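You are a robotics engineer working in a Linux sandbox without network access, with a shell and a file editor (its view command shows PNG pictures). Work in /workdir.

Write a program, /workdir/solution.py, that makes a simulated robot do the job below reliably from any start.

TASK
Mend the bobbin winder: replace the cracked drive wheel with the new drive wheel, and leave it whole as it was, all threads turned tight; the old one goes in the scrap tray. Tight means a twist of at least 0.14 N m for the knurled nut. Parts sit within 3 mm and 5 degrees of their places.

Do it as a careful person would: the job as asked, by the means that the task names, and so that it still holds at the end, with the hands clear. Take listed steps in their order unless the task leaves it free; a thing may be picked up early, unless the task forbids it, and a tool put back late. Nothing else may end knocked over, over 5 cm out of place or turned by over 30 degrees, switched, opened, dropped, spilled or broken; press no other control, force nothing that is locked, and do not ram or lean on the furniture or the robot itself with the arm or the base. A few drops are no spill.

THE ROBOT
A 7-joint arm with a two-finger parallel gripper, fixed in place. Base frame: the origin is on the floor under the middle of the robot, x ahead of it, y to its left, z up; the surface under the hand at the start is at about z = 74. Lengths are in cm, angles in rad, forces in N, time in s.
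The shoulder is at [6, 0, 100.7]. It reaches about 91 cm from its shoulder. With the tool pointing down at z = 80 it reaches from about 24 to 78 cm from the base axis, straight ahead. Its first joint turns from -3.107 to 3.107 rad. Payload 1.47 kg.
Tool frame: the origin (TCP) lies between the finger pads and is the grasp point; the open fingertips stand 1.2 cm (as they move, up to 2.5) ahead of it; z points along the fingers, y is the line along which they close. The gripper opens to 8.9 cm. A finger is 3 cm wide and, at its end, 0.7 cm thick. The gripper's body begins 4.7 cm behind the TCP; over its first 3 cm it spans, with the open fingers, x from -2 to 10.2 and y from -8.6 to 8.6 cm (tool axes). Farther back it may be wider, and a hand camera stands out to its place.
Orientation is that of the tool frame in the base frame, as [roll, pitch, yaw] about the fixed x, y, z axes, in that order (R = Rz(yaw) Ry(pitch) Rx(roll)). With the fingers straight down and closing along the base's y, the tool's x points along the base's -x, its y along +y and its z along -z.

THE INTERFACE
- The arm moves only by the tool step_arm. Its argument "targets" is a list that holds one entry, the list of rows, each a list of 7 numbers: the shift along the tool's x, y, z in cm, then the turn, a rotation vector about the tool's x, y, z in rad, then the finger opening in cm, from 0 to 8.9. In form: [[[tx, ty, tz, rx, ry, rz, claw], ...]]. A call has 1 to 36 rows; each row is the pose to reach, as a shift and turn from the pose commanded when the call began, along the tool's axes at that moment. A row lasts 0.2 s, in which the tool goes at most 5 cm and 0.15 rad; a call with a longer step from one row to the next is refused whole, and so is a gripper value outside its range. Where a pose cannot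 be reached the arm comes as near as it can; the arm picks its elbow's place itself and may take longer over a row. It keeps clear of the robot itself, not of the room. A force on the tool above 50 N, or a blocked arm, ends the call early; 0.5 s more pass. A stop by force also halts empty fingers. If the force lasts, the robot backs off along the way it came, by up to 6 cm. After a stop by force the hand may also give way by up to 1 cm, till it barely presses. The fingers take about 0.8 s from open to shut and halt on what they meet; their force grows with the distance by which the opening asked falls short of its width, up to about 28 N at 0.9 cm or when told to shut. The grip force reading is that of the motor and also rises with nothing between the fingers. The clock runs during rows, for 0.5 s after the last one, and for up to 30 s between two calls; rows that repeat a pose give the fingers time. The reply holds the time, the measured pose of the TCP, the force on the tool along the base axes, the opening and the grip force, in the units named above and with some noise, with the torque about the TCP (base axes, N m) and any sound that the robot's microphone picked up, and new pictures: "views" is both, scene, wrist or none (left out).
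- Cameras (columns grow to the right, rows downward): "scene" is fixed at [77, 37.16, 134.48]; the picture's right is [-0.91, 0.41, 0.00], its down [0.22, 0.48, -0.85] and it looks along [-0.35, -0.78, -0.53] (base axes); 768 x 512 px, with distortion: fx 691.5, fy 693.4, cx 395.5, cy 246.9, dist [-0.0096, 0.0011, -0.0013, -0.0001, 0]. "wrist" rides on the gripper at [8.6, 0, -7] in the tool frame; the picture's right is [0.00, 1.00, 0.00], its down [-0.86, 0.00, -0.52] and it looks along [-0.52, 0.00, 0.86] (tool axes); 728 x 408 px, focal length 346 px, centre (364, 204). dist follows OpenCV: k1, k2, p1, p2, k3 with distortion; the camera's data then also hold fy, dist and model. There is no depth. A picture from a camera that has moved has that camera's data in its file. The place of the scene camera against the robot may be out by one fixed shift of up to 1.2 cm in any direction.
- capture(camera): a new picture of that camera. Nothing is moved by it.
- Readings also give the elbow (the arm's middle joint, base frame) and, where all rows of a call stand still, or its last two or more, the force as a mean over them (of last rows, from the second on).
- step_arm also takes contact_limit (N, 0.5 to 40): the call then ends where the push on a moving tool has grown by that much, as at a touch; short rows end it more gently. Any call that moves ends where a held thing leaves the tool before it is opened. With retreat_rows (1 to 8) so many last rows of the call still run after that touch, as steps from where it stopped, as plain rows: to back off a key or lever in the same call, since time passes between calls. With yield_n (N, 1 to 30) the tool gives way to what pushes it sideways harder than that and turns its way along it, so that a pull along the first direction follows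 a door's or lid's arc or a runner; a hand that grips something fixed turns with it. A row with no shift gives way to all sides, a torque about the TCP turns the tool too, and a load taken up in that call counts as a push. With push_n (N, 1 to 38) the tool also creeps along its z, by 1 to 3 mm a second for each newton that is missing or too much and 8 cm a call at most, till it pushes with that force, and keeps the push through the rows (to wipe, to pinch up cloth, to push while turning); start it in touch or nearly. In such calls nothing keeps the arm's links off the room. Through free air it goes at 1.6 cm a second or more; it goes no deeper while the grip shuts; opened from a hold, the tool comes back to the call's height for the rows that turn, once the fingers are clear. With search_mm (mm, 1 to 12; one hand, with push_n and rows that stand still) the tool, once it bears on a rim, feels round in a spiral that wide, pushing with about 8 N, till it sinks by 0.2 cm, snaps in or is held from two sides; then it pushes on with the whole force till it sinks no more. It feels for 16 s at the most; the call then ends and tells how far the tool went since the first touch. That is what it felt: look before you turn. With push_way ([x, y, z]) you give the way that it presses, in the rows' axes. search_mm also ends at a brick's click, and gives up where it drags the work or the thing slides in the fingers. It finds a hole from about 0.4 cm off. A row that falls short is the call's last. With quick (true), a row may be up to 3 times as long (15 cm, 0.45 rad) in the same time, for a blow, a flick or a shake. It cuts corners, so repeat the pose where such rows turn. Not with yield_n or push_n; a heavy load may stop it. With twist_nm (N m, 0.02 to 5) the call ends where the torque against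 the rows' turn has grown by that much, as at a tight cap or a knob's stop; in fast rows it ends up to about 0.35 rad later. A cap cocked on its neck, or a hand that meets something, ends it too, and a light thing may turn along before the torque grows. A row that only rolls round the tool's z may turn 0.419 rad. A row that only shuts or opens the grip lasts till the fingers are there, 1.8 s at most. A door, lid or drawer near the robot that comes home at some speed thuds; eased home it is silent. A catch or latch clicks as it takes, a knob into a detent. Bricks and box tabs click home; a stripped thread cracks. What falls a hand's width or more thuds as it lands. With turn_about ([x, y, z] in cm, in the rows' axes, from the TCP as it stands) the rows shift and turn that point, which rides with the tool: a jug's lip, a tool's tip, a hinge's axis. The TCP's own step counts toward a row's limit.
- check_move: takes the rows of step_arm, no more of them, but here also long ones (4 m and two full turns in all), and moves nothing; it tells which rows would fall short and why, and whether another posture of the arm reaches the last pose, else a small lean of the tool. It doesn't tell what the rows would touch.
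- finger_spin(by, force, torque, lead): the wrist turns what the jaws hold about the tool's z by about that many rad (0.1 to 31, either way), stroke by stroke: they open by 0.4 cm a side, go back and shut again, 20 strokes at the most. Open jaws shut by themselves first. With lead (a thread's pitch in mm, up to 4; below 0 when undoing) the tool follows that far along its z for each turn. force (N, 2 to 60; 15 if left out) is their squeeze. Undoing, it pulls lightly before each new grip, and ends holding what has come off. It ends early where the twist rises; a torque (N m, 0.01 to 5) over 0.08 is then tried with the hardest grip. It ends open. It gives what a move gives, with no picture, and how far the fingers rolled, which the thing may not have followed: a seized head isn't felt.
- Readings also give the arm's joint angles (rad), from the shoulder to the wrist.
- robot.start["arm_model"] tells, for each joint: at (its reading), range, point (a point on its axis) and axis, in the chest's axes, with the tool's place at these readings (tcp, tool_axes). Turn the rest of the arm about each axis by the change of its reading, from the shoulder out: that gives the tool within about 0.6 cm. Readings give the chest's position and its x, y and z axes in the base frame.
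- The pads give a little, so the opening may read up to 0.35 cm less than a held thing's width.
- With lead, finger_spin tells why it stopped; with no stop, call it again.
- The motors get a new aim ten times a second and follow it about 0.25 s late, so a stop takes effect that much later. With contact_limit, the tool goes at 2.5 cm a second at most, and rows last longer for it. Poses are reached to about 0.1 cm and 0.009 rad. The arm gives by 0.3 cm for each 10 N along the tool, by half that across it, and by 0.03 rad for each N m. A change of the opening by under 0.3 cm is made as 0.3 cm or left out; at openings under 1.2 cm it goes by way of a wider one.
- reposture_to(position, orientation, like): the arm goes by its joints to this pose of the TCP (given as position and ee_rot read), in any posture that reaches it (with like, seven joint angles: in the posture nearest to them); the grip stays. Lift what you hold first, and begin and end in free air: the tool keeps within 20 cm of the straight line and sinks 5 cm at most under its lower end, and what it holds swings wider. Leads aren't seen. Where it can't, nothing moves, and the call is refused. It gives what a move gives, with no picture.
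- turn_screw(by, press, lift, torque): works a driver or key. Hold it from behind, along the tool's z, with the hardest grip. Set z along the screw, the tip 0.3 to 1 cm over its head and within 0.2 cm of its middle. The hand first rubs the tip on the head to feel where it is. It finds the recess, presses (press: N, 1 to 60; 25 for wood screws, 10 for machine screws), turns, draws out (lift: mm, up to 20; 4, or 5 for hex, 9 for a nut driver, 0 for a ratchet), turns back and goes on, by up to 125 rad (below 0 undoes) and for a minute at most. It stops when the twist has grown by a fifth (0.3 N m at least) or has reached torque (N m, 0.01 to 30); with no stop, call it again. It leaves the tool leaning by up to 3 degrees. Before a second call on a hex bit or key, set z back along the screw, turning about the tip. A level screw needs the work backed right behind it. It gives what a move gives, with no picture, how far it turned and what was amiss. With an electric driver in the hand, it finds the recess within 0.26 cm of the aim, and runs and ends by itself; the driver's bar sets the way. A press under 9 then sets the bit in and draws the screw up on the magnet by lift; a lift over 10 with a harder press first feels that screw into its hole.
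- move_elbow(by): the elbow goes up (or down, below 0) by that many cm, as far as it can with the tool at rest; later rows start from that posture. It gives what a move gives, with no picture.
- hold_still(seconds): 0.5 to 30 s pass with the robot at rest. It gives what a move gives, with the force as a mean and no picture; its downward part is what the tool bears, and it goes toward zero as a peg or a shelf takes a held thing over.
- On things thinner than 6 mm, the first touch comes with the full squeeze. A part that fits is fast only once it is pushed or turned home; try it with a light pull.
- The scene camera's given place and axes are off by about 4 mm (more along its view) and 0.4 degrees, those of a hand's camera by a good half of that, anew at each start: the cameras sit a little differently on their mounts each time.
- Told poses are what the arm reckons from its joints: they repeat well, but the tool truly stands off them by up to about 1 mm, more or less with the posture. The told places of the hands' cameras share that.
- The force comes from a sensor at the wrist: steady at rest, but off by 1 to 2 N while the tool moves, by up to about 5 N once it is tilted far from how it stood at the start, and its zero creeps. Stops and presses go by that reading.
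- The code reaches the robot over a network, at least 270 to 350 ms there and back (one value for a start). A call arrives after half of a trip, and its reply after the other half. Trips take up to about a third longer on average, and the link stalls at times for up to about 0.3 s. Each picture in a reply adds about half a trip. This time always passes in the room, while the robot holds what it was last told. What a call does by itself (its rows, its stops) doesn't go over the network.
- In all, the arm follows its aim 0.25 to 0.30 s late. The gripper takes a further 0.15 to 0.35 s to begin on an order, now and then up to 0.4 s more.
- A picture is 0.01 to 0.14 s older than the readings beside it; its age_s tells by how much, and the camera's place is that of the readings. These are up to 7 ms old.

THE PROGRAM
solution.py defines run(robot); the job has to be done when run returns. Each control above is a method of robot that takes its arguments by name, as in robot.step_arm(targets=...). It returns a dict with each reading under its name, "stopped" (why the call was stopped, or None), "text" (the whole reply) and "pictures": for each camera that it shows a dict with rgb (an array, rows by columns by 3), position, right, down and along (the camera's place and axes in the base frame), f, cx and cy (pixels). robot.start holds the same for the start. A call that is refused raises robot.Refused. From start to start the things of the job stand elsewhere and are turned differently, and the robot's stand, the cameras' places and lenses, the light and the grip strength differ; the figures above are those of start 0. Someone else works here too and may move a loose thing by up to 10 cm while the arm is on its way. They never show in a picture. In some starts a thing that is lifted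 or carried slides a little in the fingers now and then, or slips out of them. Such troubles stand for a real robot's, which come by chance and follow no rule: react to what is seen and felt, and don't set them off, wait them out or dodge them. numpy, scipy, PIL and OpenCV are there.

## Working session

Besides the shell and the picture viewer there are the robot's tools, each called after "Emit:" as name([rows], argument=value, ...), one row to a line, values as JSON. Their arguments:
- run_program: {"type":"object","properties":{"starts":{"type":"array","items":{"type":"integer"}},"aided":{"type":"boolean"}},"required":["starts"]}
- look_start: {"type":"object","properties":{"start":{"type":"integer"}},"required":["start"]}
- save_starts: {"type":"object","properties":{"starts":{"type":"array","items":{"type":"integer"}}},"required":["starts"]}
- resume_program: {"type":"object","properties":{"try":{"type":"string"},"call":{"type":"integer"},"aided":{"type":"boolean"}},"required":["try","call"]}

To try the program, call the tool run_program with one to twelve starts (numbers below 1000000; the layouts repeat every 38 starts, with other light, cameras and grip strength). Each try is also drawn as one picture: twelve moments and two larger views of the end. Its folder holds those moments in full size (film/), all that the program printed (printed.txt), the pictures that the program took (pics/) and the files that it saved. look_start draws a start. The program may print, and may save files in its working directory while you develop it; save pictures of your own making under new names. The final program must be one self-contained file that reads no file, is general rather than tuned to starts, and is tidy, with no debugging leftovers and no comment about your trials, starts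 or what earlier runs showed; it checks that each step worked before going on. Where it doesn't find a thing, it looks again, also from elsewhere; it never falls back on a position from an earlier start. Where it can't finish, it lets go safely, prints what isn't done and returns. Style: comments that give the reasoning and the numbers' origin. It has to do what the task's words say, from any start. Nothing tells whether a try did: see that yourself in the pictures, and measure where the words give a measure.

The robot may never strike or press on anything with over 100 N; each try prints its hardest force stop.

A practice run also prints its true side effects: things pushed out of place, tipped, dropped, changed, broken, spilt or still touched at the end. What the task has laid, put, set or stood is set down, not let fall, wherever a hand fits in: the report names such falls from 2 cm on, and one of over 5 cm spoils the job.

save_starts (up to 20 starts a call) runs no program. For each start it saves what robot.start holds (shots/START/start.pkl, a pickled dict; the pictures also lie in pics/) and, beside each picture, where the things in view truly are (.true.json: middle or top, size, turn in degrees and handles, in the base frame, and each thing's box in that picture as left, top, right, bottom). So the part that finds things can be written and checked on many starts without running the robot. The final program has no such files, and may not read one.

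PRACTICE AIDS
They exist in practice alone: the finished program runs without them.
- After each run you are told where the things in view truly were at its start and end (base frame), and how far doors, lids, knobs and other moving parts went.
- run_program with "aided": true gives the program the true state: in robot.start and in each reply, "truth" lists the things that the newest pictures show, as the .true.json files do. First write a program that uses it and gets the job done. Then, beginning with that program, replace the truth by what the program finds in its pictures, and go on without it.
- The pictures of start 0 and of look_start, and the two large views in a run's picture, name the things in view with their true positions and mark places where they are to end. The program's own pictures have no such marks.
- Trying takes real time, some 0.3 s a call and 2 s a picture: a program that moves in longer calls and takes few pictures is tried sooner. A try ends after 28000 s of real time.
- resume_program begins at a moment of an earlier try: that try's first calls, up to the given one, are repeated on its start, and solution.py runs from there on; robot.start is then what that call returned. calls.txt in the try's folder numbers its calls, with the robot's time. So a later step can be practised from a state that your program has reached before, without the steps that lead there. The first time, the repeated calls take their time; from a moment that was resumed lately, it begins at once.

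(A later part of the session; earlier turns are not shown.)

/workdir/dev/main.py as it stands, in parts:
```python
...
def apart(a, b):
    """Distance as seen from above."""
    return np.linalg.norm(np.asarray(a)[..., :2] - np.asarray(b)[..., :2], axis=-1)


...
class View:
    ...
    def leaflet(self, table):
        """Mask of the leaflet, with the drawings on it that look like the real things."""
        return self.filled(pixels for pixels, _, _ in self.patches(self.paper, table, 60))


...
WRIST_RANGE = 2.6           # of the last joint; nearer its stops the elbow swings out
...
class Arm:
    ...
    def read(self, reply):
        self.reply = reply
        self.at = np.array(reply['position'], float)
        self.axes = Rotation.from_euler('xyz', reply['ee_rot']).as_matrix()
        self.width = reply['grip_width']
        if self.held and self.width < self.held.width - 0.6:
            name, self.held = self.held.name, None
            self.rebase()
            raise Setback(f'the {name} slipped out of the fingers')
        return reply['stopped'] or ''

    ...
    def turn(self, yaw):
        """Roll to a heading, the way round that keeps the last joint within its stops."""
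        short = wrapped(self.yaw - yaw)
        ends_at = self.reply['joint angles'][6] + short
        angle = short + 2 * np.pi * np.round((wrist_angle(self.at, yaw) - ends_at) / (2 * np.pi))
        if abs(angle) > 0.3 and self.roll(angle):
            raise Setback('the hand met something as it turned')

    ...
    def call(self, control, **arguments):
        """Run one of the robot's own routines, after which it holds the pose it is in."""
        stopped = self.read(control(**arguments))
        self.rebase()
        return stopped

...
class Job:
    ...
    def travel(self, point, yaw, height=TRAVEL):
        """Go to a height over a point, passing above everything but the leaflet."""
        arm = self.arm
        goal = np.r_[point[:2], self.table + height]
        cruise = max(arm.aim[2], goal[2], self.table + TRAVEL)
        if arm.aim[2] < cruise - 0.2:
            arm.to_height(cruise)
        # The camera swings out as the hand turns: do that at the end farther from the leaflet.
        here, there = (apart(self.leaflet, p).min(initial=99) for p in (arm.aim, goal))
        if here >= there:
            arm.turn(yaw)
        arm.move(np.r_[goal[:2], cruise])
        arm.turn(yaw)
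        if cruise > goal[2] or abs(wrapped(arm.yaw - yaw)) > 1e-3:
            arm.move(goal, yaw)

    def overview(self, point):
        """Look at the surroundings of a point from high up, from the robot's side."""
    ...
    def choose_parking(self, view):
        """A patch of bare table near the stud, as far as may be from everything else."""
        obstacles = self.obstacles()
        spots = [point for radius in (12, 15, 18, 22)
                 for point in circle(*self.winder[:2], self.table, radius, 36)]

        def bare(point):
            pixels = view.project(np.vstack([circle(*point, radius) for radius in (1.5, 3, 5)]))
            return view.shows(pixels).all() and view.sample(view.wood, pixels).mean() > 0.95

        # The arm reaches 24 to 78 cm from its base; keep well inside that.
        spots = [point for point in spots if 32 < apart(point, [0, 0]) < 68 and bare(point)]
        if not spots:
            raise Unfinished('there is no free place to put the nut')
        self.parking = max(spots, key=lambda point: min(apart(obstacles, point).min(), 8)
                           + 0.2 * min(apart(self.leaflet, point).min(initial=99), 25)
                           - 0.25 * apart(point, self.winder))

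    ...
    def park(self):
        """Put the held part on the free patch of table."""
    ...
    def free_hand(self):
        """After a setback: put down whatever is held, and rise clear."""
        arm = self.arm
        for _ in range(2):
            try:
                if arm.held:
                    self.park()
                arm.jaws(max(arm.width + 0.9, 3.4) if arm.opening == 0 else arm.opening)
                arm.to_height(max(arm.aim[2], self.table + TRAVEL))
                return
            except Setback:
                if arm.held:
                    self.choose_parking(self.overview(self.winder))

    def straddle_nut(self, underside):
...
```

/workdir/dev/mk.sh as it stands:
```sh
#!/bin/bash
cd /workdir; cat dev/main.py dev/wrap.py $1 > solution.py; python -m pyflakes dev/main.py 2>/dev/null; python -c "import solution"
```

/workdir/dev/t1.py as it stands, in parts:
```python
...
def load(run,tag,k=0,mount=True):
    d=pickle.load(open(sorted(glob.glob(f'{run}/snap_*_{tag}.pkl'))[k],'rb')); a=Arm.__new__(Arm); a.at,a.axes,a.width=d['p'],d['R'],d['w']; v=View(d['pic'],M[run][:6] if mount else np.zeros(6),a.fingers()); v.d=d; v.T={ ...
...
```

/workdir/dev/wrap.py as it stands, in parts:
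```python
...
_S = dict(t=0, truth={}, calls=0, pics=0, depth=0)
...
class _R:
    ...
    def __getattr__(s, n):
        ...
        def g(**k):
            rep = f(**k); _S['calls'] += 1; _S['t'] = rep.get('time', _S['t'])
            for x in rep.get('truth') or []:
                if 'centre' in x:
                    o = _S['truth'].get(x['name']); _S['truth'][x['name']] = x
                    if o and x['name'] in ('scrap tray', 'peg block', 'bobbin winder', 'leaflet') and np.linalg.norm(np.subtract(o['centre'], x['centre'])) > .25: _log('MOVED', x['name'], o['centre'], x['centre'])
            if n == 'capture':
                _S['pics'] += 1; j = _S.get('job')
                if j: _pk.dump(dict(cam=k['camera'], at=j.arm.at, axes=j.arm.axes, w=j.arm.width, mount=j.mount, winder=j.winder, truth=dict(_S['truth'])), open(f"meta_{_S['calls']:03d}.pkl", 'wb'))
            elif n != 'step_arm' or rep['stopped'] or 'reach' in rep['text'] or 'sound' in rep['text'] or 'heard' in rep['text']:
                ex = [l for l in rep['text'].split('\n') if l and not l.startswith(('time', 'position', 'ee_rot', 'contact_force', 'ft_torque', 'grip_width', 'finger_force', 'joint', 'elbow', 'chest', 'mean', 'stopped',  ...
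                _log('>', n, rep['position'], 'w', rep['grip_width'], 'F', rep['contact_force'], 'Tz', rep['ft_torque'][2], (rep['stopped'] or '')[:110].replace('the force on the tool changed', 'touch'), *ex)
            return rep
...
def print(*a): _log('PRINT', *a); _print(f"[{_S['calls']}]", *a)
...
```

```bash
cd /workdir; cut -c1-210 runs/011_start40/log.txt | head -60; tail -12 runs/011_start40/calls.txt | cut -c1-300
```

```text
  0    0.0 retry survey
  1    0.0   case_in = [ 49.88 -33.06  79.     0.79]
  1    0.0   overview [ 49.88 -33.06  79.     0.79]
  3    4.2     > reposture_to [35.86, -33.02, 110.04] w 8.88 F [-0.1, 0.1, 0.0] Tz -0.01 
  4    4.2   case_in = [ 49.65 -36.03  79.     0.79]
  4    4.2   measure COMPLETE = [ 45.05 -41.37  80.2    0.8 ] q0.23
  4    4.2   measure COMPLETE = [ 53.37 -32.48  80.28   3.92] q0.90
  4    4.2   tray_in = ([ 35.   -53.24  74.     2.26], True)
  4    4.2   part_in new [ 51.49 -18.53  76.43  -0.  ] q0.82
  4    4.2   sight_winder
  8   12.4     measure COMPLETE = [ 53.37 -32.5   80.49   3.93] q0.93
 11   15.3   measure COMPLETE = [ 53.36 -32.5   80.53   3.93] q0.91
 16   21.2   measure COMPLETE = [ 53.69 -32.27  80.48   3.93] q0.87
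 21   27.1   measure COMPLETE = [ 53.47 -31.96  80.5    3.93] q0.80
 21   27.1   fit_mount = ([ 53.43 -32.22  80.5    3.93], [ 0.09  0.15  0.12 -0.    0.    0.  ])
 27   41.6   > step_arm [53.45, -32.25, 85.96] w 1.24 F [-0.3, 0.1, 0.8] Tz 0.0 stopped in row 23: touch by as much as was asked; the commanded pose now lies on the r
 28   42.7   feel_nut_top = 83.47
 28   42.7   fit_mount = ([ 53.43 -32.22  80.27   3.93], [ 0.09  0.03  0.32 -0.    0.    0.  ])
 28   42.7 retry remove_nut
 28   42.7   sight_winder
 31   44.9     measure COMPLETE = [ 53.43 -32.23  80.27   3.93] q0.97
 36  120.4   > finger_spin [53.38, -32.22, 84.71] w 3.8 F [0.0, 0.2, 0.1] Tz 0.0  fingers rolled: -17.628
 40  194.3   > finger_spin [53.4, -32.21, 85.08] w 3.8 F [-0.2, 0.2, -0.3] Tz -0.01  fingers rolled: -17.628
 44  211.4   > finger_spin [53.38, -32.23, 85.63] w 2.48 F [0.1, 0.1, -0.6] Tz -0.02 it has come off its thread and is still held fingers rolled: -5.061
 46  215.0   park
 46  215.0     roomiest = 3.93
 49  222.2     set_down 74.07
 51  231.1       > step_arm [40.32, -24.99, 76.84] w 2.48 F [0.0, 0.2, 0.1] Tz -0.02 stopped in row 13: touch by as much as was asked; the commanded pose now lies on the r
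 53  234.7   find knurled
 57  239.0     part_in knurled [ 40.38 -24.99  74.09   0.  ] q0.95
 57  239.0   find = [ 40.38 -24.99  74.09   0.  ]   true [ 40.3 -25.   74. ] tilt 0
 57  239.0 retry scrap_old_wheel
 57  239.0   sight_winder
 60  242.9     measure WITH_WHEEL = [ 53.4  -32.25  80.33   3.93] q0.99
 60  242.9   pick cracked
 63  246.6     measure wheel = [ 53.42 -32.25  80.35   3.92] q0.95
 65  249.4     measure wheel = [ 53.41 -32.23  80.3    3.93] q0.91
 71  260.0   hover_over_tray
 71  260.0     roomiest = 3.83
 73  263.9     > step_arm [43.06, -44.15, 92.08] w 4.4 F [-0.1, 0.1, -1.0] Tz -0.01  out of reach, approached as far as the arm can: row 6 (row 6: joint 1 at its end (1 is at the shoulder); short by 1.0 cm and 
 73  263.9   PRINT Trying again: the place is out of reach.
 73  263.9   free_hand
 73  263.9     park
 73  263.9       overview [ 53.4  -32.24  80.32   3.93]
 74  265.0         > step_arm [43.2, -44.1, 93.11] w 4.4 F [-0.1, -0.2, -0.4] Tz -0.02  out of reach, approached as far as the arm can: row 1 (row 1: joint 1 at its end (1 is at the shoulder); short by 2.0 cm a
 74  265.0     overview [ 53.4  -32.24  80.32   3.93]
 75  266.1       > step_arm [43.26, -43.98, 94.21] w 4.4 F [0.0, 0.1, -0.6] Tz -0.02  out of reach, approached as far as the arm can: row 1 (row 1: joint 1 at its end (1 is at the shoulder); short by 1.7 cm and
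 75  266.1 Traceback (most recent call last):   File "solution.py", line 554, in retry     return step()   File "solution.py", line 905, in scrap_old_wheel     self.hover_over_tray()     ~~~~~~~~~~~~~~~~~~~~^^ 
64 249.4 s step_arm
65 249.8 s capture
66 251.1 s step_arm
67 252.2 s step_arm
68 253.3 s step_arm
69 255.4 s step_arm
70 257.6 s step_arm
71 260.0 s step_arm
72 261.5 s step_arm
73 263.9 s step_arm
74 265.0 s step_arm
75 266.1 s step_arm
```

View /workdir/runs/011_start40/film.png

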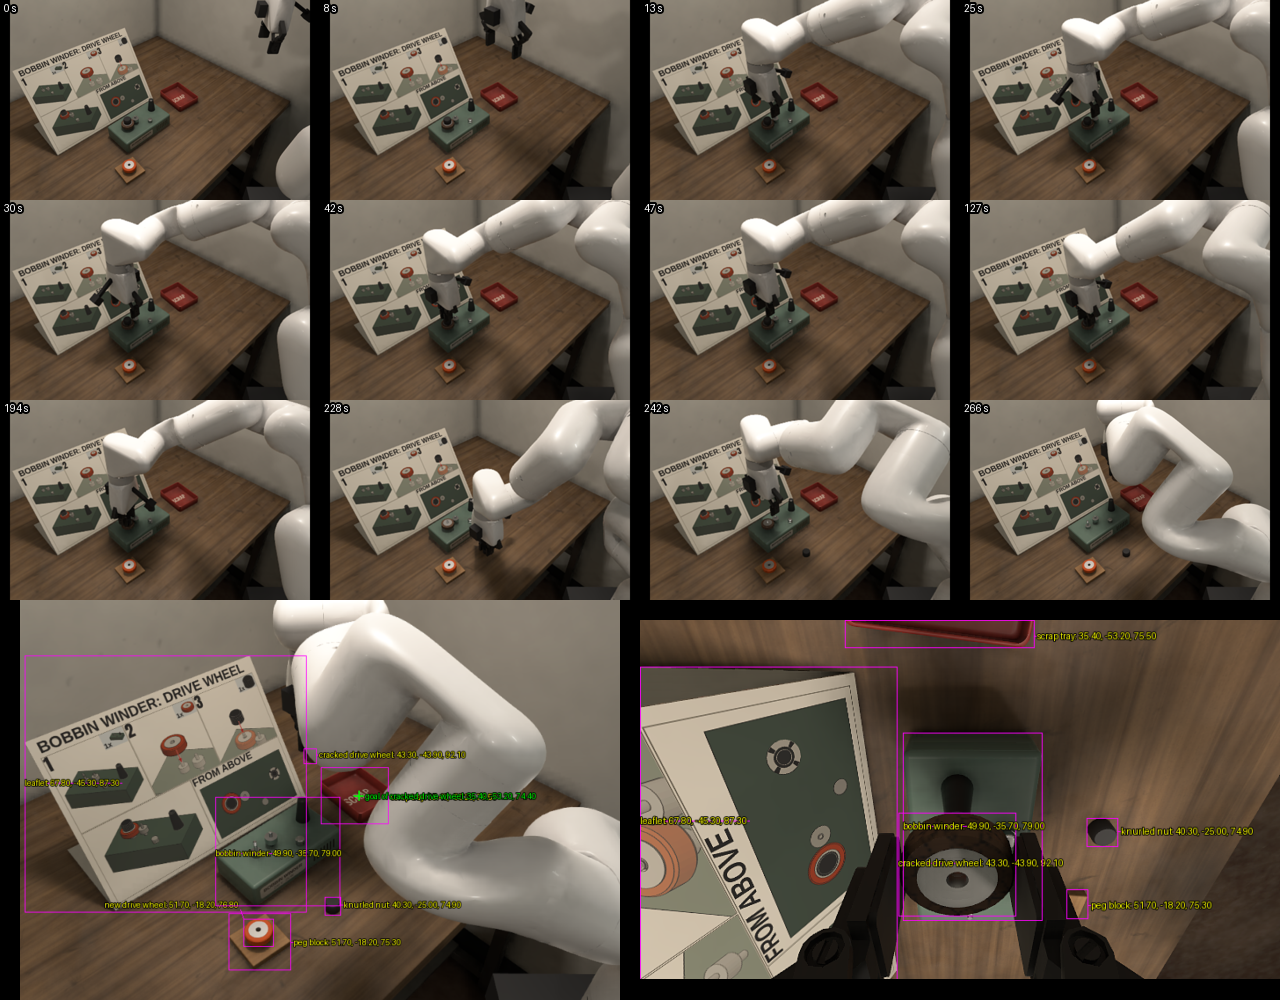

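```bash
cd /workdir; grep "out of reach" runs/011_start40/log.txt | head -1; python - <<'E'
import pickle
st=pickle.load(open('/workdir/shots/2/start.pkl','rb')); print(st['joint angles'],st['position'],st['ee_rot']); print(st['arm_model'])
E
ls runs/011_start40/pics | head -5
```

```text
 73  263.9     > step_arm [43.06, -44.15, 92.08] w 4.4 F [-0.1, 0.1, -1.0] Tz -0.01  out of reach, approached as far as the arm can: row 6 (row 6: joint 1 at its end (1 is at the shoulder); short by 1.0 cm and 0.0 rad)
[-1.491, -0.316, 0.002, 2.077, 0.002, 1.377, 1.649] [9.24, -38.53, 106.62] [-3.14, 0.002, -3.136]
{'at': [-1.48981, -0.31573, 0.00192, 2.07764, 0.00175, 1.37759, 1.64881], 'range': [[-3.05433, 3.05433], [-2.02458, 2.05949], [-3.05433, 3.05433], [-0.05236, 3.15905], [-3.05433, 3.05433], [-1.65806, 3.10669], [-3.05433, 3.05433]], 'point': [[6.0, 0.0, 0.0], [6.0, 0.0, 0.0], [5.26, 9.07, 27.85], [5.68, 4.09, 29.48], [8.58, -30.88, 30.59], [8.58, -30.88, 30.59], [9.22, -38.48, 20.9]], 'axis': [[0.0, 0.0, 1.0], [0.9967, 0.0809, 0.0], [-0.0251, 0.3095, 0.9506], [0.9966, 0.0826, -0.0006], [0.081, -0.9785, -0.1899], [0.9966, 0.0823, 0.0011], [0.0013, -0.0021, -1.0]], 'slides': [False, False, False, False, False, False, False], 'tcp': [9.24, -38.51, 5.92], 'tool_axes': [[-1.0, -0.0044, -0.0013], [-0.0044, 1.0, -0.0021], [0.0013, -0.0021, -1.0]]}
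000_scene.json
000_scene.png
000_wrist.json
000_wrist.png
001_scene.json
```

```bash
cd /workdir; python - <<'E'
s=open('dev/wrap.py').read()
s=s.replace("            if n == 'capture':","            if 'elbow' in rep: open('joints.txt', 'a').write(f\"{_S['calls']} {n} {rep['position']} yaw {np.degrees(rep['ee_rot'][2]) % 360:.0f} J {np.array(rep['joint angles'])} elbow {rep['elbow']}\\n\")\n            if n == 'capture':")
open('dev/wrap.py','w').write(s)
E
dev/mk.sh
```

```text
(no output)
```

Emit:
run_program(starts=[40], aided=true)

```text
start 40: the program crashed; ended at 268 s after 75 calls; force stops 0; side effects: winder worn is still touched; picture: runs/012_start40/film.png
truly, at the start (base frame, cm): new drive wheel middle [51.7, -18.2, 76.8], turned -50.0 degrees; knurled nut middle [53.4, -32.2, 82.5], turned -135.0 degrees; cracked drive wheel middle [53.4, -32.2, 80.9], turned -135.0 degrees; winder scrap top [35.4, -53.2, 74.4], turned -141.0 degrees; scrap tray middle [35.4, -53.2, 75.5], turned -141.0 degrees
truly, at the end (base frame, cm): new drive wheel middle [51.7, -18.2, 76.8], turned -50.0 degrees; knurled nut middle [40.4, -25.0, 74.9], turned 82.0 degrees; cracked drive wheel middle [43.0, -44.2, 92.0], turned -135.0 degrees; winder scrap top [35.4, -53.2, 74.4], turned -141.0 degrees; bobbin winder middle [49.9, -35.7, 79.0], turned -135.0 degrees; scrap tray middle [35.4, -53.2, 75.5], turned -141.0 degrees; leaflet middle [67.8, -45.3, 87.3], turned -136.0 degrees; peg block middle [51.7, -18.2, 75.3], turned -140.0 degrees
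ution.py", line 495, in move
    raise Setback(stopped or 'the place is out of reach')
<run_path>.Setback: the place is out of reach

During handling of the above exception, another exception occurred:

Traceback (most recent call last):
  File "solution.py", line 842, in free_hand
    self.park()
    ~~~~~~~~~^^
  File "solution.py", line 1017, in g
    try: r = f(*a, **k)
             ~^^^^^^^^^
  File "solution.py", line 830, in park
    self.choose_parking(self.overview(self.winder))
                        ~~~~~~~~~~~~~^^^^^^^^^^^^^
  File "solution.py", line 1017, in g
    try: r = f(*a, **k)
             ~^^^^^^^^^
  File "solution.py", line 594, in overview
    self.arm.to_height(max(self.arm.aim[2], goal[2]))
    ~~~~~~~~~~~~~~~~~~^^^^^^^^^^^^^^^^^^^^^^^^^^^^^^^
  File "solution.py", line 500, in to_height
    return self.move(np.r_[self.aim[:2], z], **how)
           ~~~~~~~~~^^^^^^^^^^^^^^^^^^^^^^^^^^^^^^^
  File "solution.py", line 495, in move
    raise Setback(stopped or 'the place is out of reach')
<run_path>.Setback: the place is out of reach

During handling of the above exception, another exception occurred:

Traceback (most recent call last):
  File "solution.py", line 1045, in run
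    try: _run(_R(robot))
         ~~~~^^^^^^^^^^^
  File "solution.py", line 970, in run
    job.retry(step)
    ~~~~~~~~~^^^^^^
  File "solution.py", line 1017, in g
    try: r = f(*a, **k)
             ~^^^^^^^^^
  File "solution.py", line 558, in retry
    self.free_hand()
    ~~~~~~~~~~~~~~^^
  File "solution.py", line 1017, in g
    try: r = f(*a, **k)
             ~^^^^^^^^^
  File "solution.py", line 848, in free_hand
    self.choose_parking(self.overview(self.winder))
                        ~~~~~~~~~~~~~^^^^^^^^^^^^^
  File "solution.py", line 1017, in g
    try: r = f(*a, **k)
             ~^^^^^^^^^
  File "solution.py", line 594, in overview
    self.arm.to_height(max(self.arm.aim[2], goal[2]))
    ~~~~~~~~~~~~~~~~~~^^^^^^^^^^^^^^^^^^^^^^^^^^^^^^^
  File "solution.py", line 500, in to_height
    return self.move(np.r_[self.aim[:2], z], **how)
           ~~~~~~~~~^^^^^^^^^^^^^^^^^^^^^^^^^^^^^^^
  File "solution.py", line 495, in move
    raise Setback(stopped or 'the place is out of reach')
<run_path>.Setback: the place is out of reach
```

```bash
cd /workdir; cat runs/012_start40/joints.txt | awk 'NR<=3 || (NR>=22 && NR<=52)'
```

```text
2 step_arm [9.71, -41.39, 110.0] yaw 180 J [-1.46 -0.21 -0.02  1.88 -0.    1.47  1.67] elbow [5.81, 0.89, 130.5]
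3 reposture_to [35.86, -33.02, 110.04] yaw 180 J [-0.87 -0.11  0.03  1.78  0.    1.47  2.3 ] elbow [7.4, -1.5, 130.38]
5 step_arm [35.9, -33.06, 109.95] yaw 225 J [-0.82 -0.11 -0.02  1.78 -0.    1.47  1.53] elbow [7.4, -1.61, 130.39]
28 step_arm [53.41, -32.21, 87.44] yaw 225 J [-0.65  0.44  0.06  1.74 -0.03  0.97  1.78] elbow [19.81, -10.09, 125.1]
29 step_arm [53.44, -32.27, 89.05] yaw 225 J [-0.65  0.42  0.06  1.71 -0.03  1.01  1.77] elbow [19.49, -9.88, 125.29]
30 step_arm [53.46, -32.27, 89.07] yaw 225 J [-0.65  0.42  0.06  1.71 -0.03  1.01  1.77] elbow [19.5, -9.89, 125.41]
32 step_arm [53.46, -32.27, 89.07] yaw 225 J [-0.65  0.42  0.06  1.71 -0.03  1.01  1.77] elbow [19.5, -9.89, 125.41]
33 step_arm [53.42, -32.31, 86.68] yaw 225 J [-0.65  0.45  0.06  1.74 -0.03  0.96  1.77] elbow [20.11, -10.3, 124.79]
34 step_arm [53.44, -32.28, 84.49] yaw 225 J [-0.64  0.48  0.05  1.76 -0.03  0.9   1.77] elbow [20.7, -10.59, 124.31]
35 step_arm [53.42, -32.26, 84.47] yaw 225 J [-0.64  0.48  0.05  1.76 -0.03  0.9   1.77] elbow [20.7, -10.59, 124.31]
36 finger_spin [53.43, -32.22, 84.78] yaw 155 J [-1.09  0.55  0.58  1.75 -0.37  0.95 -3.06] elbow [17.29, -15.48, 123.51]
37 step_arm [53.43, -32.22, 84.78] yaw 155 J [-1.09  0.55  0.58  1.75 -0.37  0.95 -3.06] elbow [17.29, -15.48, 123.51]
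38 step_arm [53.41, -32.28, 84.81] yaw 225 J [-0.34  0.49 -0.29  1.76  0.16  0.92  1.66] elbow [22.6, -7.51, 124.19]
39 step_arm [53.39, -32.27, 84.8] yaw 225 J [-0.35  0.49 -0.29  1.76  0.17  0.92  1.64] elbow [22.59, -7.61, 124.2]
40 step_arm [53.41, -32.27, 84.7] yaw 225 J [-0.35  0.49 -0.29  1.76  0.17  0.92  1.64] elbow [22.71, -7.61, 124.11]
41 finger_spin [53.36, -32.23, 84.99] yaw 155 J [-1.11  0.56  0.61  1.74 -0.38  0.98 -3.06] elbow [17.22, -15.91, 123.29]
42 step_arm [53.36, -32.23, 84.99] yaw 155 J [-1.11  0.56  0.61  1.74 -0.38  0.98 -3.06] elbow [17.22, -15.91, 123.29]
43 step_arm [53.33, -32.22, 85.04] yaw 225 J [-0.36  0.49 -0.28  1.75  0.16  0.93  1.66] elbow [22.5, -7.69, 124.2]
44 step_arm [53.46, -32.25, 84.99] yaw 225 J [-0.36  0.48 -0.28  1.76  0.16  0.93  1.65] elbow [22.48, -7.7, 124.29]
45 finger_spin [53.48, -32.23, 85.67] yaw 155 J [-1.12  0.55  0.62  1.74 -0.38  0.98 -3.06] elbow [16.89, -15.7, 123.61]
46 step_arm [53.48, -32.23, 85.66] yaw 155 J [-1.12  0.55  0.62  1.74 -0.38  0.98 -3.06] elbow [16.89, -15.7, 123.61]
47 step_arm [53.41, -32.18, 88.45] yaw 155 J [-1.16  0.52  0.68  1.72 -0.36  1.04 -3.07] elbow [16.2, -15.2, 124.22]
48 step_arm [53.52, -32.16, 89.09] yaw 155 J [-1.19  0.52  0.71  1.7  -0.38  1.06 -3.06] elbow [15.89, -15.4, 124.18]
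49 step_arm [40.33, -24.97, 89.04] yaw 155 J [-2.3   0.34  1.72  2.31 -0.42  0.93 -3.01] elbow [3.8, -10.21, 128.59]
50 step_arm [40.38, -24.97, 89.03] yaw 225 J [-2.66  0.09  2.04  2.32 -0.11  0.87  1.81] elbow [7.79, -4.32, 130.09]
51 step_arm [40.35, -25.07, 78.36] yaw 225 J [-2.76 -0.36  2.16  2.38  0.53  0.62  1.33] elbow [19.79, 0.79, 127.09]
52 step_arm [40.37, -24.99, 76.8] yaw 225 J [-2.76 -0.44  2.17  2.37  0.65  0.62  1.25] elbow [21.58, 1.6, 125.98]
53 step_arm [40.38, -24.99, 76.8] yaw 225 J [-2.76 -0.44  2.17  2.37  0.65  0.62  1.25] elbow [21.58, 1.6, 125.98]
54 step_arm [40.34, -25.06, 89.01] yaw 225 J [-2.   -0.2   1.34  2.32  0.25  0.89  1.52] elbow [12.6, 2.0, 129.71]
55 step_arm [40.37, -25.03, 90.05] yaw 225 J [-1.96 -0.23  1.3   2.3   0.28  0.93  1.5 ] elbow [12.7, 2.91, 129.59]
56 step_arm [40.32, -25.0, 90.06] yaw 225 J [-1.96 -0.23  1.29  2.3   0.28  0.93  1.5 ] elbow [12.7, 3.01, 129.62]
57 step_arm [40.32, -25.0, 90.06] yaw 225 J [-1.96 -0.23  1.29  2.3   0.28  0.93  1.5 ] elbow [12.7, 3.01, 129.62]
59 step_arm [53.47, -32.24, 90.0] yaw 225 J [-2.94 -0.65  2.12  1.67  0.59  1.17  1.38] elbow [26.5, -0.41, 122.3]
60 step_arm [53.42, -32.27, 89.07] yaw 225 J [-2.92 -0.68  2.1   1.68  0.63  1.16  1.36] elbow [26.99, 0.1, 121.79]
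```

```bash
cd /workdir; python - <<'E'
s=open('dev/main.py').read()
s=s.replace("""        # The camera swings out as the hand turns: do that at the end farther from the leaflet.
        here, there = (apart(self.leaflet, p).min(initial=99) for p in (arm.aim, goal))
        if here >= there:
            arm.turn(yaw)
""","""        # The camera swings out as the hand turns: do that at the end farther from the
        # leaflet. But travelling with the last joint at its stop would twist the whole arm.
        here, there = (apart(self.leaflet, p).min(initial=99) for p in (arm.aim, goal))
        if here >= there or abs(arm.joints[6]) > WRIST_RANGE + 0.2:
            arm.turn(yaw)
        if abs(arm.joints[2]) > 0.6:        # the upper arm has rolled and let the elbow down
            arm.call(self.robot.move_elbow, by=10.0)
""")
s=s.replace("""        self.reply = reply
        self.at = np.array(reply['position'], float)
""","""        self.reply, self.joints = reply, reply['joint angles']
        self.at = np.array(reply['position'], float)
""")
s=s.replace("ends_at = self.reply['joint angles'][6] + short","ends_at = self.joints[6] + short")
s=s.replace('''        arm = self.arm
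        for _ in range(2):
            try:
                if arm.held:
                    self.park()
''','''        arm = self.arm
        for attempt in range(3):
            try:
                if arm.held:
                    if attempt:
                        self.choose_parking(self.overview(self.winder))
                    self.park()
''')
s=s.replace('''            except Setback:
                if arm.held:
                    self.choose_parking(self.overview(self.winder))
''','''            except (Setback, Unfinished) as trouble:
                print(f'While clearing the hand: {trouble}.')
''')
s=s.replace("if 32 < apart(point, [0, 0]) < 68","if 42 < apart(point, [0, 0]) < 68")
open('dev/main.py','w').write(s)
E
dev/mk.sh
```

```text
(no output)
```

Emit:
run_program(starts=[40], aided=true)

```text
start 40: the program ran to its end; ended at 554 s after 159 calls; force stops 0; side effects: none; picture: runs/013_start40/film.png
truly, at the start (base frame, cm): new drive wheel middle [51.7, -18.2, 76.8], turned -50.0 degrees; knurled nut middle [53.4, -32.2, 82.5], turned -135.0 degrees; cracked drive wheel middle [53.4, -32.2, 80.9], turned -135.0 degrees; winder scrap top [35.4, -53.2, 74.4], turned -141.0 degrees; scrap tray middle [35.4, -53.2, 75.5], turned -141.0 degrees
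truly, at the end (base frame, cm): new drive wheel middle [53.3, -32.1, 80.9], turned -50.0 degrees; knurled nut middle [53.4, -32.1, 82.5], turned 84.0 degrees; cracked drive wheel middle [35.7, -53.2, 75.1], turned -140.0 degrees; winder scrap top [35.4, -53.2, 74.4], turned -141.0 degrees; bobbin winder middle [49.9, -35.7, 79.0], turned -135.0 degrees; leaflet middle [67.8, -45.3, 87.3], turned -136.0 degrees; peg block middle [51.6, -18.1, 75.3], turned -140.0 degrees; scrap tray middle [35.4, -53.2, 75.5], turned -141.0 degrees
[159] The new wheel is on, the nut is tight and the cracked wheel is in the scrap tray.
```

```bash
cd /workdir; cut -c1-190 runs/013_start40/log.txt | tail -n +37
```

```text
 66  250.4     measure wheel = [ 53.41 -32.24  80.29   3.93] q0.90
 70  258.9   hover_over_tray
 70  258.9     roomiest = 3.83
 74  264.4     tray_in = ([ 35.54 -53.15  74.07   2.24], True)
 75  266.2   set_down 74.47
 77  275.8     > step_arm [35.64, -53.22, 77.3] w 4.4 F [-0.2, 0.2, 0.5] Tz -0.01 stopped in row 12: touch by as much as was asked; the commanded pose now lies on the r
 79  279.4   hover_over_tray
 79  279.4     roomiest = 3.81
 83  282.9     tray_in = ([ 35.7  -53.    74.07   2.24], True)
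 83  282.9   find cracked
 87  287.6     part_in cracked [ 35.67 -53.32  74.62   0.  ] q0.94
 87  287.6   find = [ 35.67 -53.32  74.62   0.  ]   true [ 35.7 -53.2  74.4] tilt 0
 87  287.6 retry fit_new_wheel
 87  287.6   find new
 90  295.1     part_in new [ 51.7  -18.3   76.29  -0.  ] q0.91
 90  295.1   find = [ 51.7  -18.3   76.29  -0.  ]   true [ 51.7 -18.2  76.1] tilt 0
 90  295.1   pick new
 90  295.1     roomiest = 3.93
 94  300.0     measure wheel = [ 51.67 -18.29  76.26   0.  ] q0.90
 96  304.4     measure wheel = [ 51.67 -18.24  76.27  -0.  ] q1.00
100  313.0   line_up 3.10
100  313.0     sight_winder
103  316.6       measure BARE = [ 53.4  -32.27  80.35   3.93] q1.00
103  316.6     measure wheel = [ 53.51 -32.19  86.19  -0.  ] q1.00
103  316.6     in_hand = [ 53.51 -32.19  86.19]   true [ 53.5 -32.1  86.1] tilt 0
105  318.5     measure wheel = [ 53.39 -32.19  83.42   0.  ] q0.99
105  318.5     in_hand = [ 53.39 -32.19  83.42]   true [ 53.4 -32.1  83.3] tilt 0
107  320.2     measure wheel = [ 53.4  -32.3   83.43  -0.  ] q0.99
107  320.2     in_hand = [ 53.4  -32.3   83.43]   true [ 53.4 -32.2  83.3] tilt 0
107  320.2   line_up = [ 53.4  -32.3   83.43]
108  324.2   > step_arm [53.34, -32.36, 85.3] w 4.36 F [-0.6, 0.5, -0.4] Tz -0.02 stopped in row 13: touch by as much as was asked; the commanded pose now lies on the r
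109  324.2   measure wheel = [ 53.42 -32.32  82.47   0.01] q0.99
109  324.2   in_hand = [ 53.42 -32.32  82.47]   true [ 53.4 -32.2  82.4] tilt 0
110  328.7   > step_arm [53.26, -32.26, 83.16] w 4.36 F [0.3, 0.3, 0.4] Tz -0.01 stopped in row 4: it sank and bears again, or is held from two sides; the commanded pose is now the measured 
111  328.7   measure wheel = [ 53.31 -32.22  80.32   0.  ] q0.91
111  328.7   in_hand = [ 53.31 -32.22  80.32]   true [ 53.4 -32.1  80.2] tilt 0
112  331.2   sight_winder
116  334.8     measure WITH_WHEEL = [ 53.39 -32.23  80.33   3.94] q1.00
116  334.8   measure wheel = [ 53.35 -32.26  80.39   3.94] q0.93
116  334.8 retry fit_nut
116  334.8   find knurled
121  341.6     part_in knurled [ 40.43 -25.11  74.12  -0.  ] q0.92
121  341.6   find = [ 40.43 -25.11  74.12  -0.  ]   true [ 40.4 -25.   74. ] tilt 0
121  341.6   pick knurled
121  341.6     roomiest = 3.94
125  346.6     measure nut = [ 40.43 -25.11  74.12  -0.  ] q0.92
127  351.7     measure nut = [ 40.43 -25.11  74.12   0.  ] q0.97
131  359.8   line_up 3.10
131  359.8     sight_winder
134  363.4       measure WITH_WHEEL = [ 53.37 -32.23  80.32   3.94] q0.98
134  363.4     measure nut = [ 53.43 -32.25  86.27  -0.05] q0.95
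134  363.4     in_hand = [ 53.43 -32.25  86.27]   true [ 53.4 -32.2  86.2] tilt 0
136  365.2     measure nut = [ 53.39 -32.22  83.33  -0.  ] q0.92
136  365.2     in_hand = [ 53.39 -32.22  83.33]   true [ 53.4 -32.2  83.3] tilt 0
136  365.2   line_up = [ 53.39 -32.22  83.33]
137  369.3   > step_arm [53.42, -32.16, 85.11] w 2.48 F [-0.1, 0.3, 0.1] Tz 0.01 stopped in row 13: touch by as much as was asked; the commanded pose now lies on the r
138  369.3   measure nut = [ 53.35 -32.24  82.34  -0.01] q0.86
138  369.3   in_hand = [ 53.35 -32.24  82.34]   true [ 53.4 -32.1  82.2] tilt 0
141  436.8   > finger_spin [53.36, -32.23, 84.86] w 3.8 F [0.0, -0.2, -0.2] Tz 0.0  fingers rolled: 17.279
145  506.4   > finger_spin [53.38, -32.22, 84.62] w 3.92 F [0.0, 0.0, -0.1] Tz -0.01  fingers rolled: 17.279
149  537.2   > finger_spin [53.35, -32.18, 84.62] w 3.8 F [0.1, -0.1, -0.3] Tz 0.0 the twist at the wrist rose to the torque asked for fingers rolled: 2.932
156  550.7   > step_arm [53.4, -32.27, 85.96] w 1.2 F [-0.2, 0.4, 0.3] Tz 0.0 stopped in row 23: touch by as much as was asked; the commanded pose now lies on the r
157  551.8   feel_nut_top = 83.47
157  551.8 free_hand
159  554.2 PRINT The new wheel is on, the nut is tight and the cracked wheel is in the scrap tray.
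```

Emit:
run_program(starts=[47,74,7,101,102,103,104,105,106,107,108,109], aided=true)

```text
start 47: the program ran to its end; ended at 65 s after 42 calls; force stops 0; side effects: none; picture: runs/014_start47/film.png
truly, at the start (base frame, cm): new drive wheel middle [52.5, -31.4, 76.8], turned -51.0 degrees; knurled nut middle [60.5, -39.2, 82.5], turned -135.0 degrees; cracked drive wheel middle [60.5, -39.2, 80.9], turned -135.0 degrees; winder scrap top [42.6, -58.1, 74.4], turned -137.0 degrees; scrap tray middle [42.6, -58.1, 75.5], turned -137.0 degrees; bobbin winder middle [56.9, -42.8, 79.0], turned -135.0 degrees; peg block middle [52.5, -31.4, 75.3], turned -141.0 degrees
truly, at the end (base frame, cm): new drive wheel middle [52.5, -31.4, 76.8], turned -51.0 degrees; knurled nut middle [60.5, -39.2, 82.5], turned -135.0 degrees; cracked drive wheel middle [60.5, -39.2, 80.9], turned -135.0 degrees; winder scrap top [42.6, -58.1, 74.4], turned -137.0 degrees; bobbin winder middle [56.9, -42.8, 79.0], turned -135.0 degrees; peg block middle [52.5, -31.4, 75.3], turned -141.0 degrees; scrap tray middle [42.6, -58.1, 75.5], turned -137.0 degrees; leaflet middle [67.8, -69.9, 87.3], turned -156.0 degrees
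[6] Trying again: the place is out of reach.
[14] Trying again: the place is out of reach.
[22] Trying again: the place is out of reach.
[30] Trying again: the place is out of reach.
[38] Trying again: the place is out of reach.
[42] Stopped, as the place is out of reach. Not done: finding the winder, taking the nut off, scrapping the cracked wheel, fitting the new wheel, tightening the nut.

start 74: the program ran to its end; ended at 560 s after 177 calls; force stops 0; side effects: none; picture: runs/014_start74/film.png
truly, at the start (base frame, cm): new drive wheel middle [65.6, -24.9, 76.8], turned -54.0 degrees; knurled nut middle [56.9, -35.7, 82.5], turned -135.0 degrees; cracked drive wheel middle [56.9, -35.7, 80.9], turned -135.0 degrees; winder scrap top [34.4, -51.8, 74.4], turned -127.0 degrees; scrap tray middle [34.4, -51.8, 75.5], turned -127.0 degrees; bobbin winder middle [53.4, -39.2, 79.0], turned -135.0 degrees
truly, at the end (base frame, cm): new drive wheel middle [56.9, -35.7, 80.9], turned -54.0 degrees; knurled nut middle [56.9, -35.7, 82.5], turned 62.0 degrees; bobbin winder middle [53.4, -39.2, 79.0], turned -135.0 degrees; peg block middle [65.6, -24.9, 75.3], turned -144.0 degrees; leaflet middle [62.7, -64.6, 87.3], turned -138.0 degrees; scrap tray middle [34.4, -51.8, 75.5], turned -127.0 degrees
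[177] The new wheel is on, the nut is tight and the cracked wheel is in the scrap tray.

start 7: the program ran to its end; ended at 592 s after 193 calls; force stops 0; side effects: none; picture: runs/014_start7/film.png
truly, at the start (base frame, cm): new drive wheel middle [58.5, -20.0, 76.8], turned -9.0 degrees; knurled nut middle [49.9, -28.6, 82.5], turned -135.0 degrees; cracked drive wheel middle [49.9, -28.6, 80.9], turned -135.0 degrees; winder scrap top [34.6, -49.1, 74.4], turned -138.0 degrees; bobbin winder middle [46.3, -32.2, 79.0], turned -135.0 degrees; scrap tray middle [34.6, -49.1, 75.5], turned -138.0 degrees; peg block middle [58.5, -20.0, 75.3], turned -99.0 degrees; leaflet middle [56.5, -61.4, 87.3], turned -129.0 degrees
truly, at the end (base frame, cm): new drive wheel middle [49.9, -28.6, 80.9], turned -9.0 degrees; knurled nut middle [49.9, -28.6, 82.5], turned 80.0 degrees; cracked drive wheel middle [34.6, -49.1, 75.1], turned -144.0 degrees; winder scrap top [34.6, -49.1, 74.4], turned -138.0 degrees; bobbin winder middle [46.3, -32.2, 79.0], turned -135.0 degrees; peg block middle [58.5, -20.0, 75.3], turned -99.0 degrees; scrap tray middle [34.6, -49.1, 75.5], turned -138.0 degrees; leaflet middle [56.5, -61.4, 87.3], turned -129.0 degrees
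[136] Trying again: the knurled nut sits askew in the fingers.
[193] The new wheel is on, the nut is tight and the cracked wheel is in the scrap tray.

start 101: the program ran to its end; ended at 300 s after 96 calls; force stops 0; side effects: none; picture: runs/014_start101/film.png
truly, at the start (base frame, cm): new drive wheel middle [63.0, -19.5, 76.8], turned -52.0 degrees; knurled nut middle [49.9, -28.6, 82.5], turned -135.0 degrees; cracked drive wheel middle [49.9, -28.6, 80.9], turned -135.0 degrees; winder scrap top [36.4, -48.4, 74.4], turned -144.0 degrees; scrap tray middle [36.4, -48.4, 75.5], turned -144.0 degrees; bobbin winder middle [46.3, -32.2, 79.0], turned -135.0 degrees
truly, at the end (base frame, cm): new drive wheel middle [63.0, -19.5, 76.8], turned -52.0 degrees; knurled nut middle [44.5, -14.7, 74.9], turned 75.0 degrees; cracked drive wheel middle [36.8, -21.3, 74.7], turned -135.0 degrees; bobbin winder middle [46.3, -32.2, 79.0], turned -135.0 degrees; peg block middle [63.0, -19.5, 75.3], turned -142.0 degrees; scrap tray middle [36.4, -48.4, 75.5], turned -144.0 degrees; leaflet middle [62.9, -56.5, 87.3], turned -125.0 degrees
[96] Stopped, as the scrap tray is not to be seen. Not done: scrapping the cracked wheel, fitting the new wheel, tightening the nut.

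start 102: the program ran to its end; ended at 58 s after 42 calls; force stops 0; side effects: none; picture: runs/014_start102/film.png
truly, at the start (base frame, cm): new drive wheel middle [66.3, -24.9, 76.8], turned -21.0 degrees; knurled nut middle [60.5, -39.2, 82.5], turned -135.0 degrees; cracked drive wheel middle [60.5, -39.2, 80.9], turned -135.0 degrees; winder scrap top [40.2, -54.4, 74.4], turned -130.0 degrees; scrap tray middle [40.2, -54.4, 75.5], turned -130.0 degrees
truly, at the end (base frame, cm): new drive wheel middle [66.3, -24.9, 76.8], turned -21.0 degrees; knurled nut middle [60.5, -39.2, 82.5], turned -135.0 degrees; cracked drive wheel middle [60.5, -39.2, 80.9], turned -135.0 degrees; winder scrap top [40.2, -54.4, 74.4], turned -130.0 degrees; bobbin winder middle [56.9, -42.8, 79.0], turned -135.0 degrees; leaflet middle [65.4, -63.0, 87.3], turned -138.0 degrees; peg block middle [66.3, -24.9, 75.3], turned -111.0 degrees; scrap tray middle [40.2, -54.4, 75.5], turned -130.0 degrees
[6] Trying again: the place is out of reach.
[14] Trying again: the place is out of reach.
[22] Trying again: the place is out of reach.
[30] Trying again: the place is out of reach.
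[38] Trying again: the place is out of reach.
[42] Stopped, as the place is out of reach. Not done: finding the winder, taking the nut off, scrapping the cracked wheel, fitting the new wheel, tightening the nut.

start 103: the program ran to its end; ended at 578 s after 171 calls; force stops 0; side effects: none; picture: runs/014_start103/film.png
truly, at the start (base frame, cm): new drive wheel middle [51.1, -24.6, 76.8], turned -46.0 degrees; knurled nut middle [53.4, -39.2, 82.5], turned -135.0 degrees; cracked drive wheel middle [53.4, -39.2, 80.9], turned -135.0 degrees; winder scrap top [35.5, -52.8, 74.4], turned -130.0 degrees; scrap tray middle [35.5, -52.8, 75.5], turned -130.0 degrees; bobbin winder middle [49.9, -42.8, 79.0], turned -135.0 degrees
truly, at the end (base frame, cm): new drive wheel middle [53.4, -39.2, 80.9], turned -46.0 degrees; knurled nut middle [53.3, -39.2, 82.5], turned 56.0 degrees; cracked drive wheel middle [35.6, -52.8, 75.1], turned -130.0 degrees; winder scrap top [35.5, -52.9, 74.4], turned -130.0 degrees; bobbin winder middle [49.8, -42.7, 79.0], turned -135.0 degrees; peg block middle [51.1, -24.6, 75.3], turned -136.0 degrees; scrap tray middle [35.5, -52.9, 75.5], turned -130.0 degrees; leaflet middle [58.2, -69.9, 87.3], turned -118.0 degrees
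[171] The new wheel is on, the nut is tight and the cracked wheel is in the scrap tray.

start 104: the program ran to its end; ended at 54 s after 42 calls; force stops 0; side effects: none; picture: runs/014_start104/film.png
truly, at the start (base frame, cm): new drive wheel middle [55.5, -25.4, 76.8], turned -75.0 degrees; knurled nut middle [64.0, -35.7, 82.5], turned -135.0 degrees; cracked drive wheel middle [64.0, -35.7, 80.9], turned -135.0 degrees; winder scrap top [40.9, -49.5, 74.4], turned -130.0 degrees
truly, at the end (base frame, cm): new drive wheel middle [55.5, -25.4, 76.8], turned -75.0 degrees; knurled nut middle [64.0, -35.7, 82.5], turned -135.0 degrees; cracked drive wheel middle [64.0, -35.7, 80.9], turned -135.0 degrees; winder scrap top [40.9, -49.5, 74.4], turned -130.0 degrees; bobbin winder middle [60.5, -39.2, 79.0], turned -135.0 degrees; leaflet middle [74.9, -53.6, 87.3], turned -138.0 degrees; peg block middle [55.5, -25.4, 75.3], turned -165.0 degrees; scrap tray middle [40.9, -49.5, 75.5], turned -130.0 degrees
[6] Trying again: the place is out of reach.
[14] Trying again: the place is out of reach.
[22] Trying again: the place is out of reach.
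[30] Trying again: the place is out of reach.
[38] Trying again: the place is out of reach.
[42] Stopped, as the place is out of reach. Not done: finding the winder, taking the nut off, scrapping the cracked wheel, fitting the new wheel, tightening the nut.

start 105: the program ran to its end; ended at 500 s after 207 calls; force stops 0; side effects: none; picture: runs/014_start105/film.png
truly, at the start (base frame, cm): new drive wheel middle [64.3, -19.4, 76.8], turned -39.0 degrees; knurled nut middle [53.4, -32.2, 82.5], turned -135.0 degrees; cracked drive wheel middle [53.4, -32.2, 80.9], turned -135.0 degrees; winder scrap top [41.1, -51.7, 74.4], turned -141.0 degrees; bobbin winder middle [49.9, -35.7, 79.0], turned -135.0 degrees; peg block middle [64.3, -19.4, 75.3], turned -129.0 degrees; scrap tray middle [41.1, -51.7, 75.5], turned -141.0 degrees
truly, at the end (base frame, cm): new drive wheel middle [53.4, -32.1, 80.9], turned -54.0 degrees; knurled nut middle [54.4, -36.2, 80.4], turned 55.0 degrees; cracked drive wheel middle [41.2, -51.7, 75.1], turned -152.0 degrees; winder scrap top [41.1, -51.7, 74.4], turned -141.0 degrees; bobbin winder middle [49.9, -35.6, 79.0], turned -135.0 degrees; leaflet middle [66.8, -62.2, 87.3], turned -153.0 degrees; peg block middle [64.4, -19.4, 75.3], turned -129.0 degrees; scrap tray middle [41.1, -51.7, 75.5], turned -141.0 degrees
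[164] Trying again: the nut is not there to touch.
[175] Trying again: the knurled nut is not where it was.
[195] Trying again: the place is out of reach.
[199] Trying again: the place is out of reach.
[202] Trying again: the place is out of reach.
[206] Stopped, as the place is out of reach. Not done: tightening the nut.

start 106: the program ran to its end; ended at 554 s after 169 calls; force stops 0; side effects: none; picture: runs/014_start106/film.png
truly, at the start (base frame, cm): new drive wheel middle [53.0, -22.5, 76.8], turned -49.0 degrees; knurled nut middle [60.5, -32.1, 82.5], turned -135.0 degrees; cracked drive wheel middle [60.5, -32.1, 80.9], turned -135.0 degrees; winder scrap top [42.1, -50.6, 74.4], turned -165.0 degrees; peg block middle [53.0, -22.5, 75.3], turned -139.0 degrees; bobbin winder middle [56.9, -35.7, 79.0], turned -135.0 degrees
truly, at the end (base frame, cm): new drive wheel middle [60.5, -32.2, 80.9], turned -49.0 degrees; knurled nut middle [60.5, -32.1, 82.5], turned 83.0 degrees; cracked drive wheel middle [42.1, -50.6, 75.1], turned -165.0 degrees; winder scrap top [42.1, -50.6, 74.4], turned -165.0 degrees; bobbin winder middle [56.9, -35.7, 79.0], turned -135.0 degrees; peg block middle [53.0, -22.5, 75.3], turned -139.0 degrees; scrap tray middle [42.1, -50.6, 75.5], turned -165.0 degrees; leaflet middle [75.3, -61.7, 87.3], turned -137.0 degrees
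[169] The new wheel is on, the nut is tight and the cracked wheel is in the scrap tray.

start 107: the program ran to its end; ended at 550 s after 171 calls; force stops 0; side effects: none; picture: runs/014_start107/film.png
truly, at the start (base frame, cm): new drive wheel middle [47.9, -24.4, 76.8], turned -38.0 degrees; knurled nut middle [56.9, -35.7, 82.5], turned -135.0 degrees; cracked drive wheel middle [56.9, -35.7, 80.9], turned -135.0 degrees; winder scrap top [33.3, -49.0, 74.4], turned -152.0 degrees; scrap tray middle [33.3, -49.0, 75.5], turned -152.0 degrees; bobbin winder middle [53.4, -39.2, 79.0], turned -135.0 degrees; peg block middle [47.9, -24.4, 75.3], turned -128.0 degrees
truly, at the end (base frame, cm): new drive wheel middle [56.9, -35.7, 80.9], turned -38.0 degrees; knurled nut middle [56.9, -35.7, 82.5], turned 58.0 degrees; cracked drive wheel middle [33.4, -49.0, 75.1], turned -151.0 degrees; winder scrap top [33.3, -49.0, 74.4], turned -152.0 degrees; bobbin winder middle [53.4, -39.2, 79.0], turned -135.0 degrees; peg block middle [47.9, -24.4, 75.3], turned -128.0 degrees; leaflet middle [78.6, -53.8, 87.3], turned -119.0 degrees; scrap tray middle [33.3, -49.0, 75.5], turned -152.0 degrees
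[171] The new wheel is on, the nut is tight and the cracked wheel is in the scrap tray.

start 108: the program ran to its end; ended at 549 s after 165 calls; force stops 0; side effects: none; picture: runs/014_start108/film.png
truly, at the start (base frame, cm): new drive wheel middle [60.6, -12.3, 76.8], turned -68.0 degrees; knurled nut middle [56.9, -28.6, 82.5], turned -135.0 degrees; cracked drive wheel middle [56.9, -28.6, 80.9], turned -135.0 degrees; winder scrap top [38.5, -48.2, 74.4], turned -131.0 degrees; peg block middle [60.6, -12.3, 75.3], turned -158.0 degrees; bobbin winder middle [53.4, -32.2, 79.0], turned -135.0 degrees
truly, at the end (base frame, cm): new drive wheel middle [56.9, -28.6, 80.9], turned -68.0 degrees; knurled nut middle [56.9, -28.6, 82.5], turned 85.0 degrees; cracked drive wheel middle [38.5, -48.3, 75.1], turned -146.0 degrees; winder scrap top [38.5, -48.2, 74.4], turned -131.0 degrees; bobbin winder middle [53.4, -32.1, 79.0], turned -135.0 degrees; peg block middle [60.6, -12.3, 75.3], turned -158.0 degrees; leaflet middle [77.7, -47.5, 87.3], turned -123.0 degrees; scrap tray middle [38.5, -48.2, 75.5], turned -131.0 degrees
[165] The new wheel is on, the nut is tight and the cracked wheel is in the scrap tray.

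start 109: the program ran to its end; ended at 256 s after 73 calls; force stops 0; side effects: none; picture: runs/014_start109/film.png
truly, at the start (base frame, cm): new drive wheel middle [48.3, -24.4, 76.8], turned -33.0 degrees; knurled nut middle [46.3, -39.2, 82.5], turned -135.0 degrees; cracked drive wheel middle [46.3, -39.2, 80.9], turned -135.0 degrees; winder scrap top [23.6, -52.8, 74.4], turned -163.0 degrees; scrap tray middle [23.6, -52.8, 75.5], turned -163.0 degrees
truly, at the end (base frame, cm): new drive wheel middle [48.3, -24.4, 76.8], turned -33.0 degrees; knurled nut middle [32.9, -42.6, 75.2], turned -9.0 degrees; cracked drive wheel middle [46.3, -39.2, 80.9], turned -135.0 degrees; winder scrap top [23.6, -52.8, 74.4], turned -163.0 degrees; scrap tray middle [23.6, -52.8, 75.5], turned -163.0 degrees; bobbin winder middle [42.8, -42.8, 79.0], turned -135.0 degrees
[53] Trying again: the knurled nut slipped out of the fingers.
[73] Stopped, as the knurled nut is not to be seen. Not done: taking the nut off, scrapping the cracked wheel, fitting the new wheel, tightening the nut.
```

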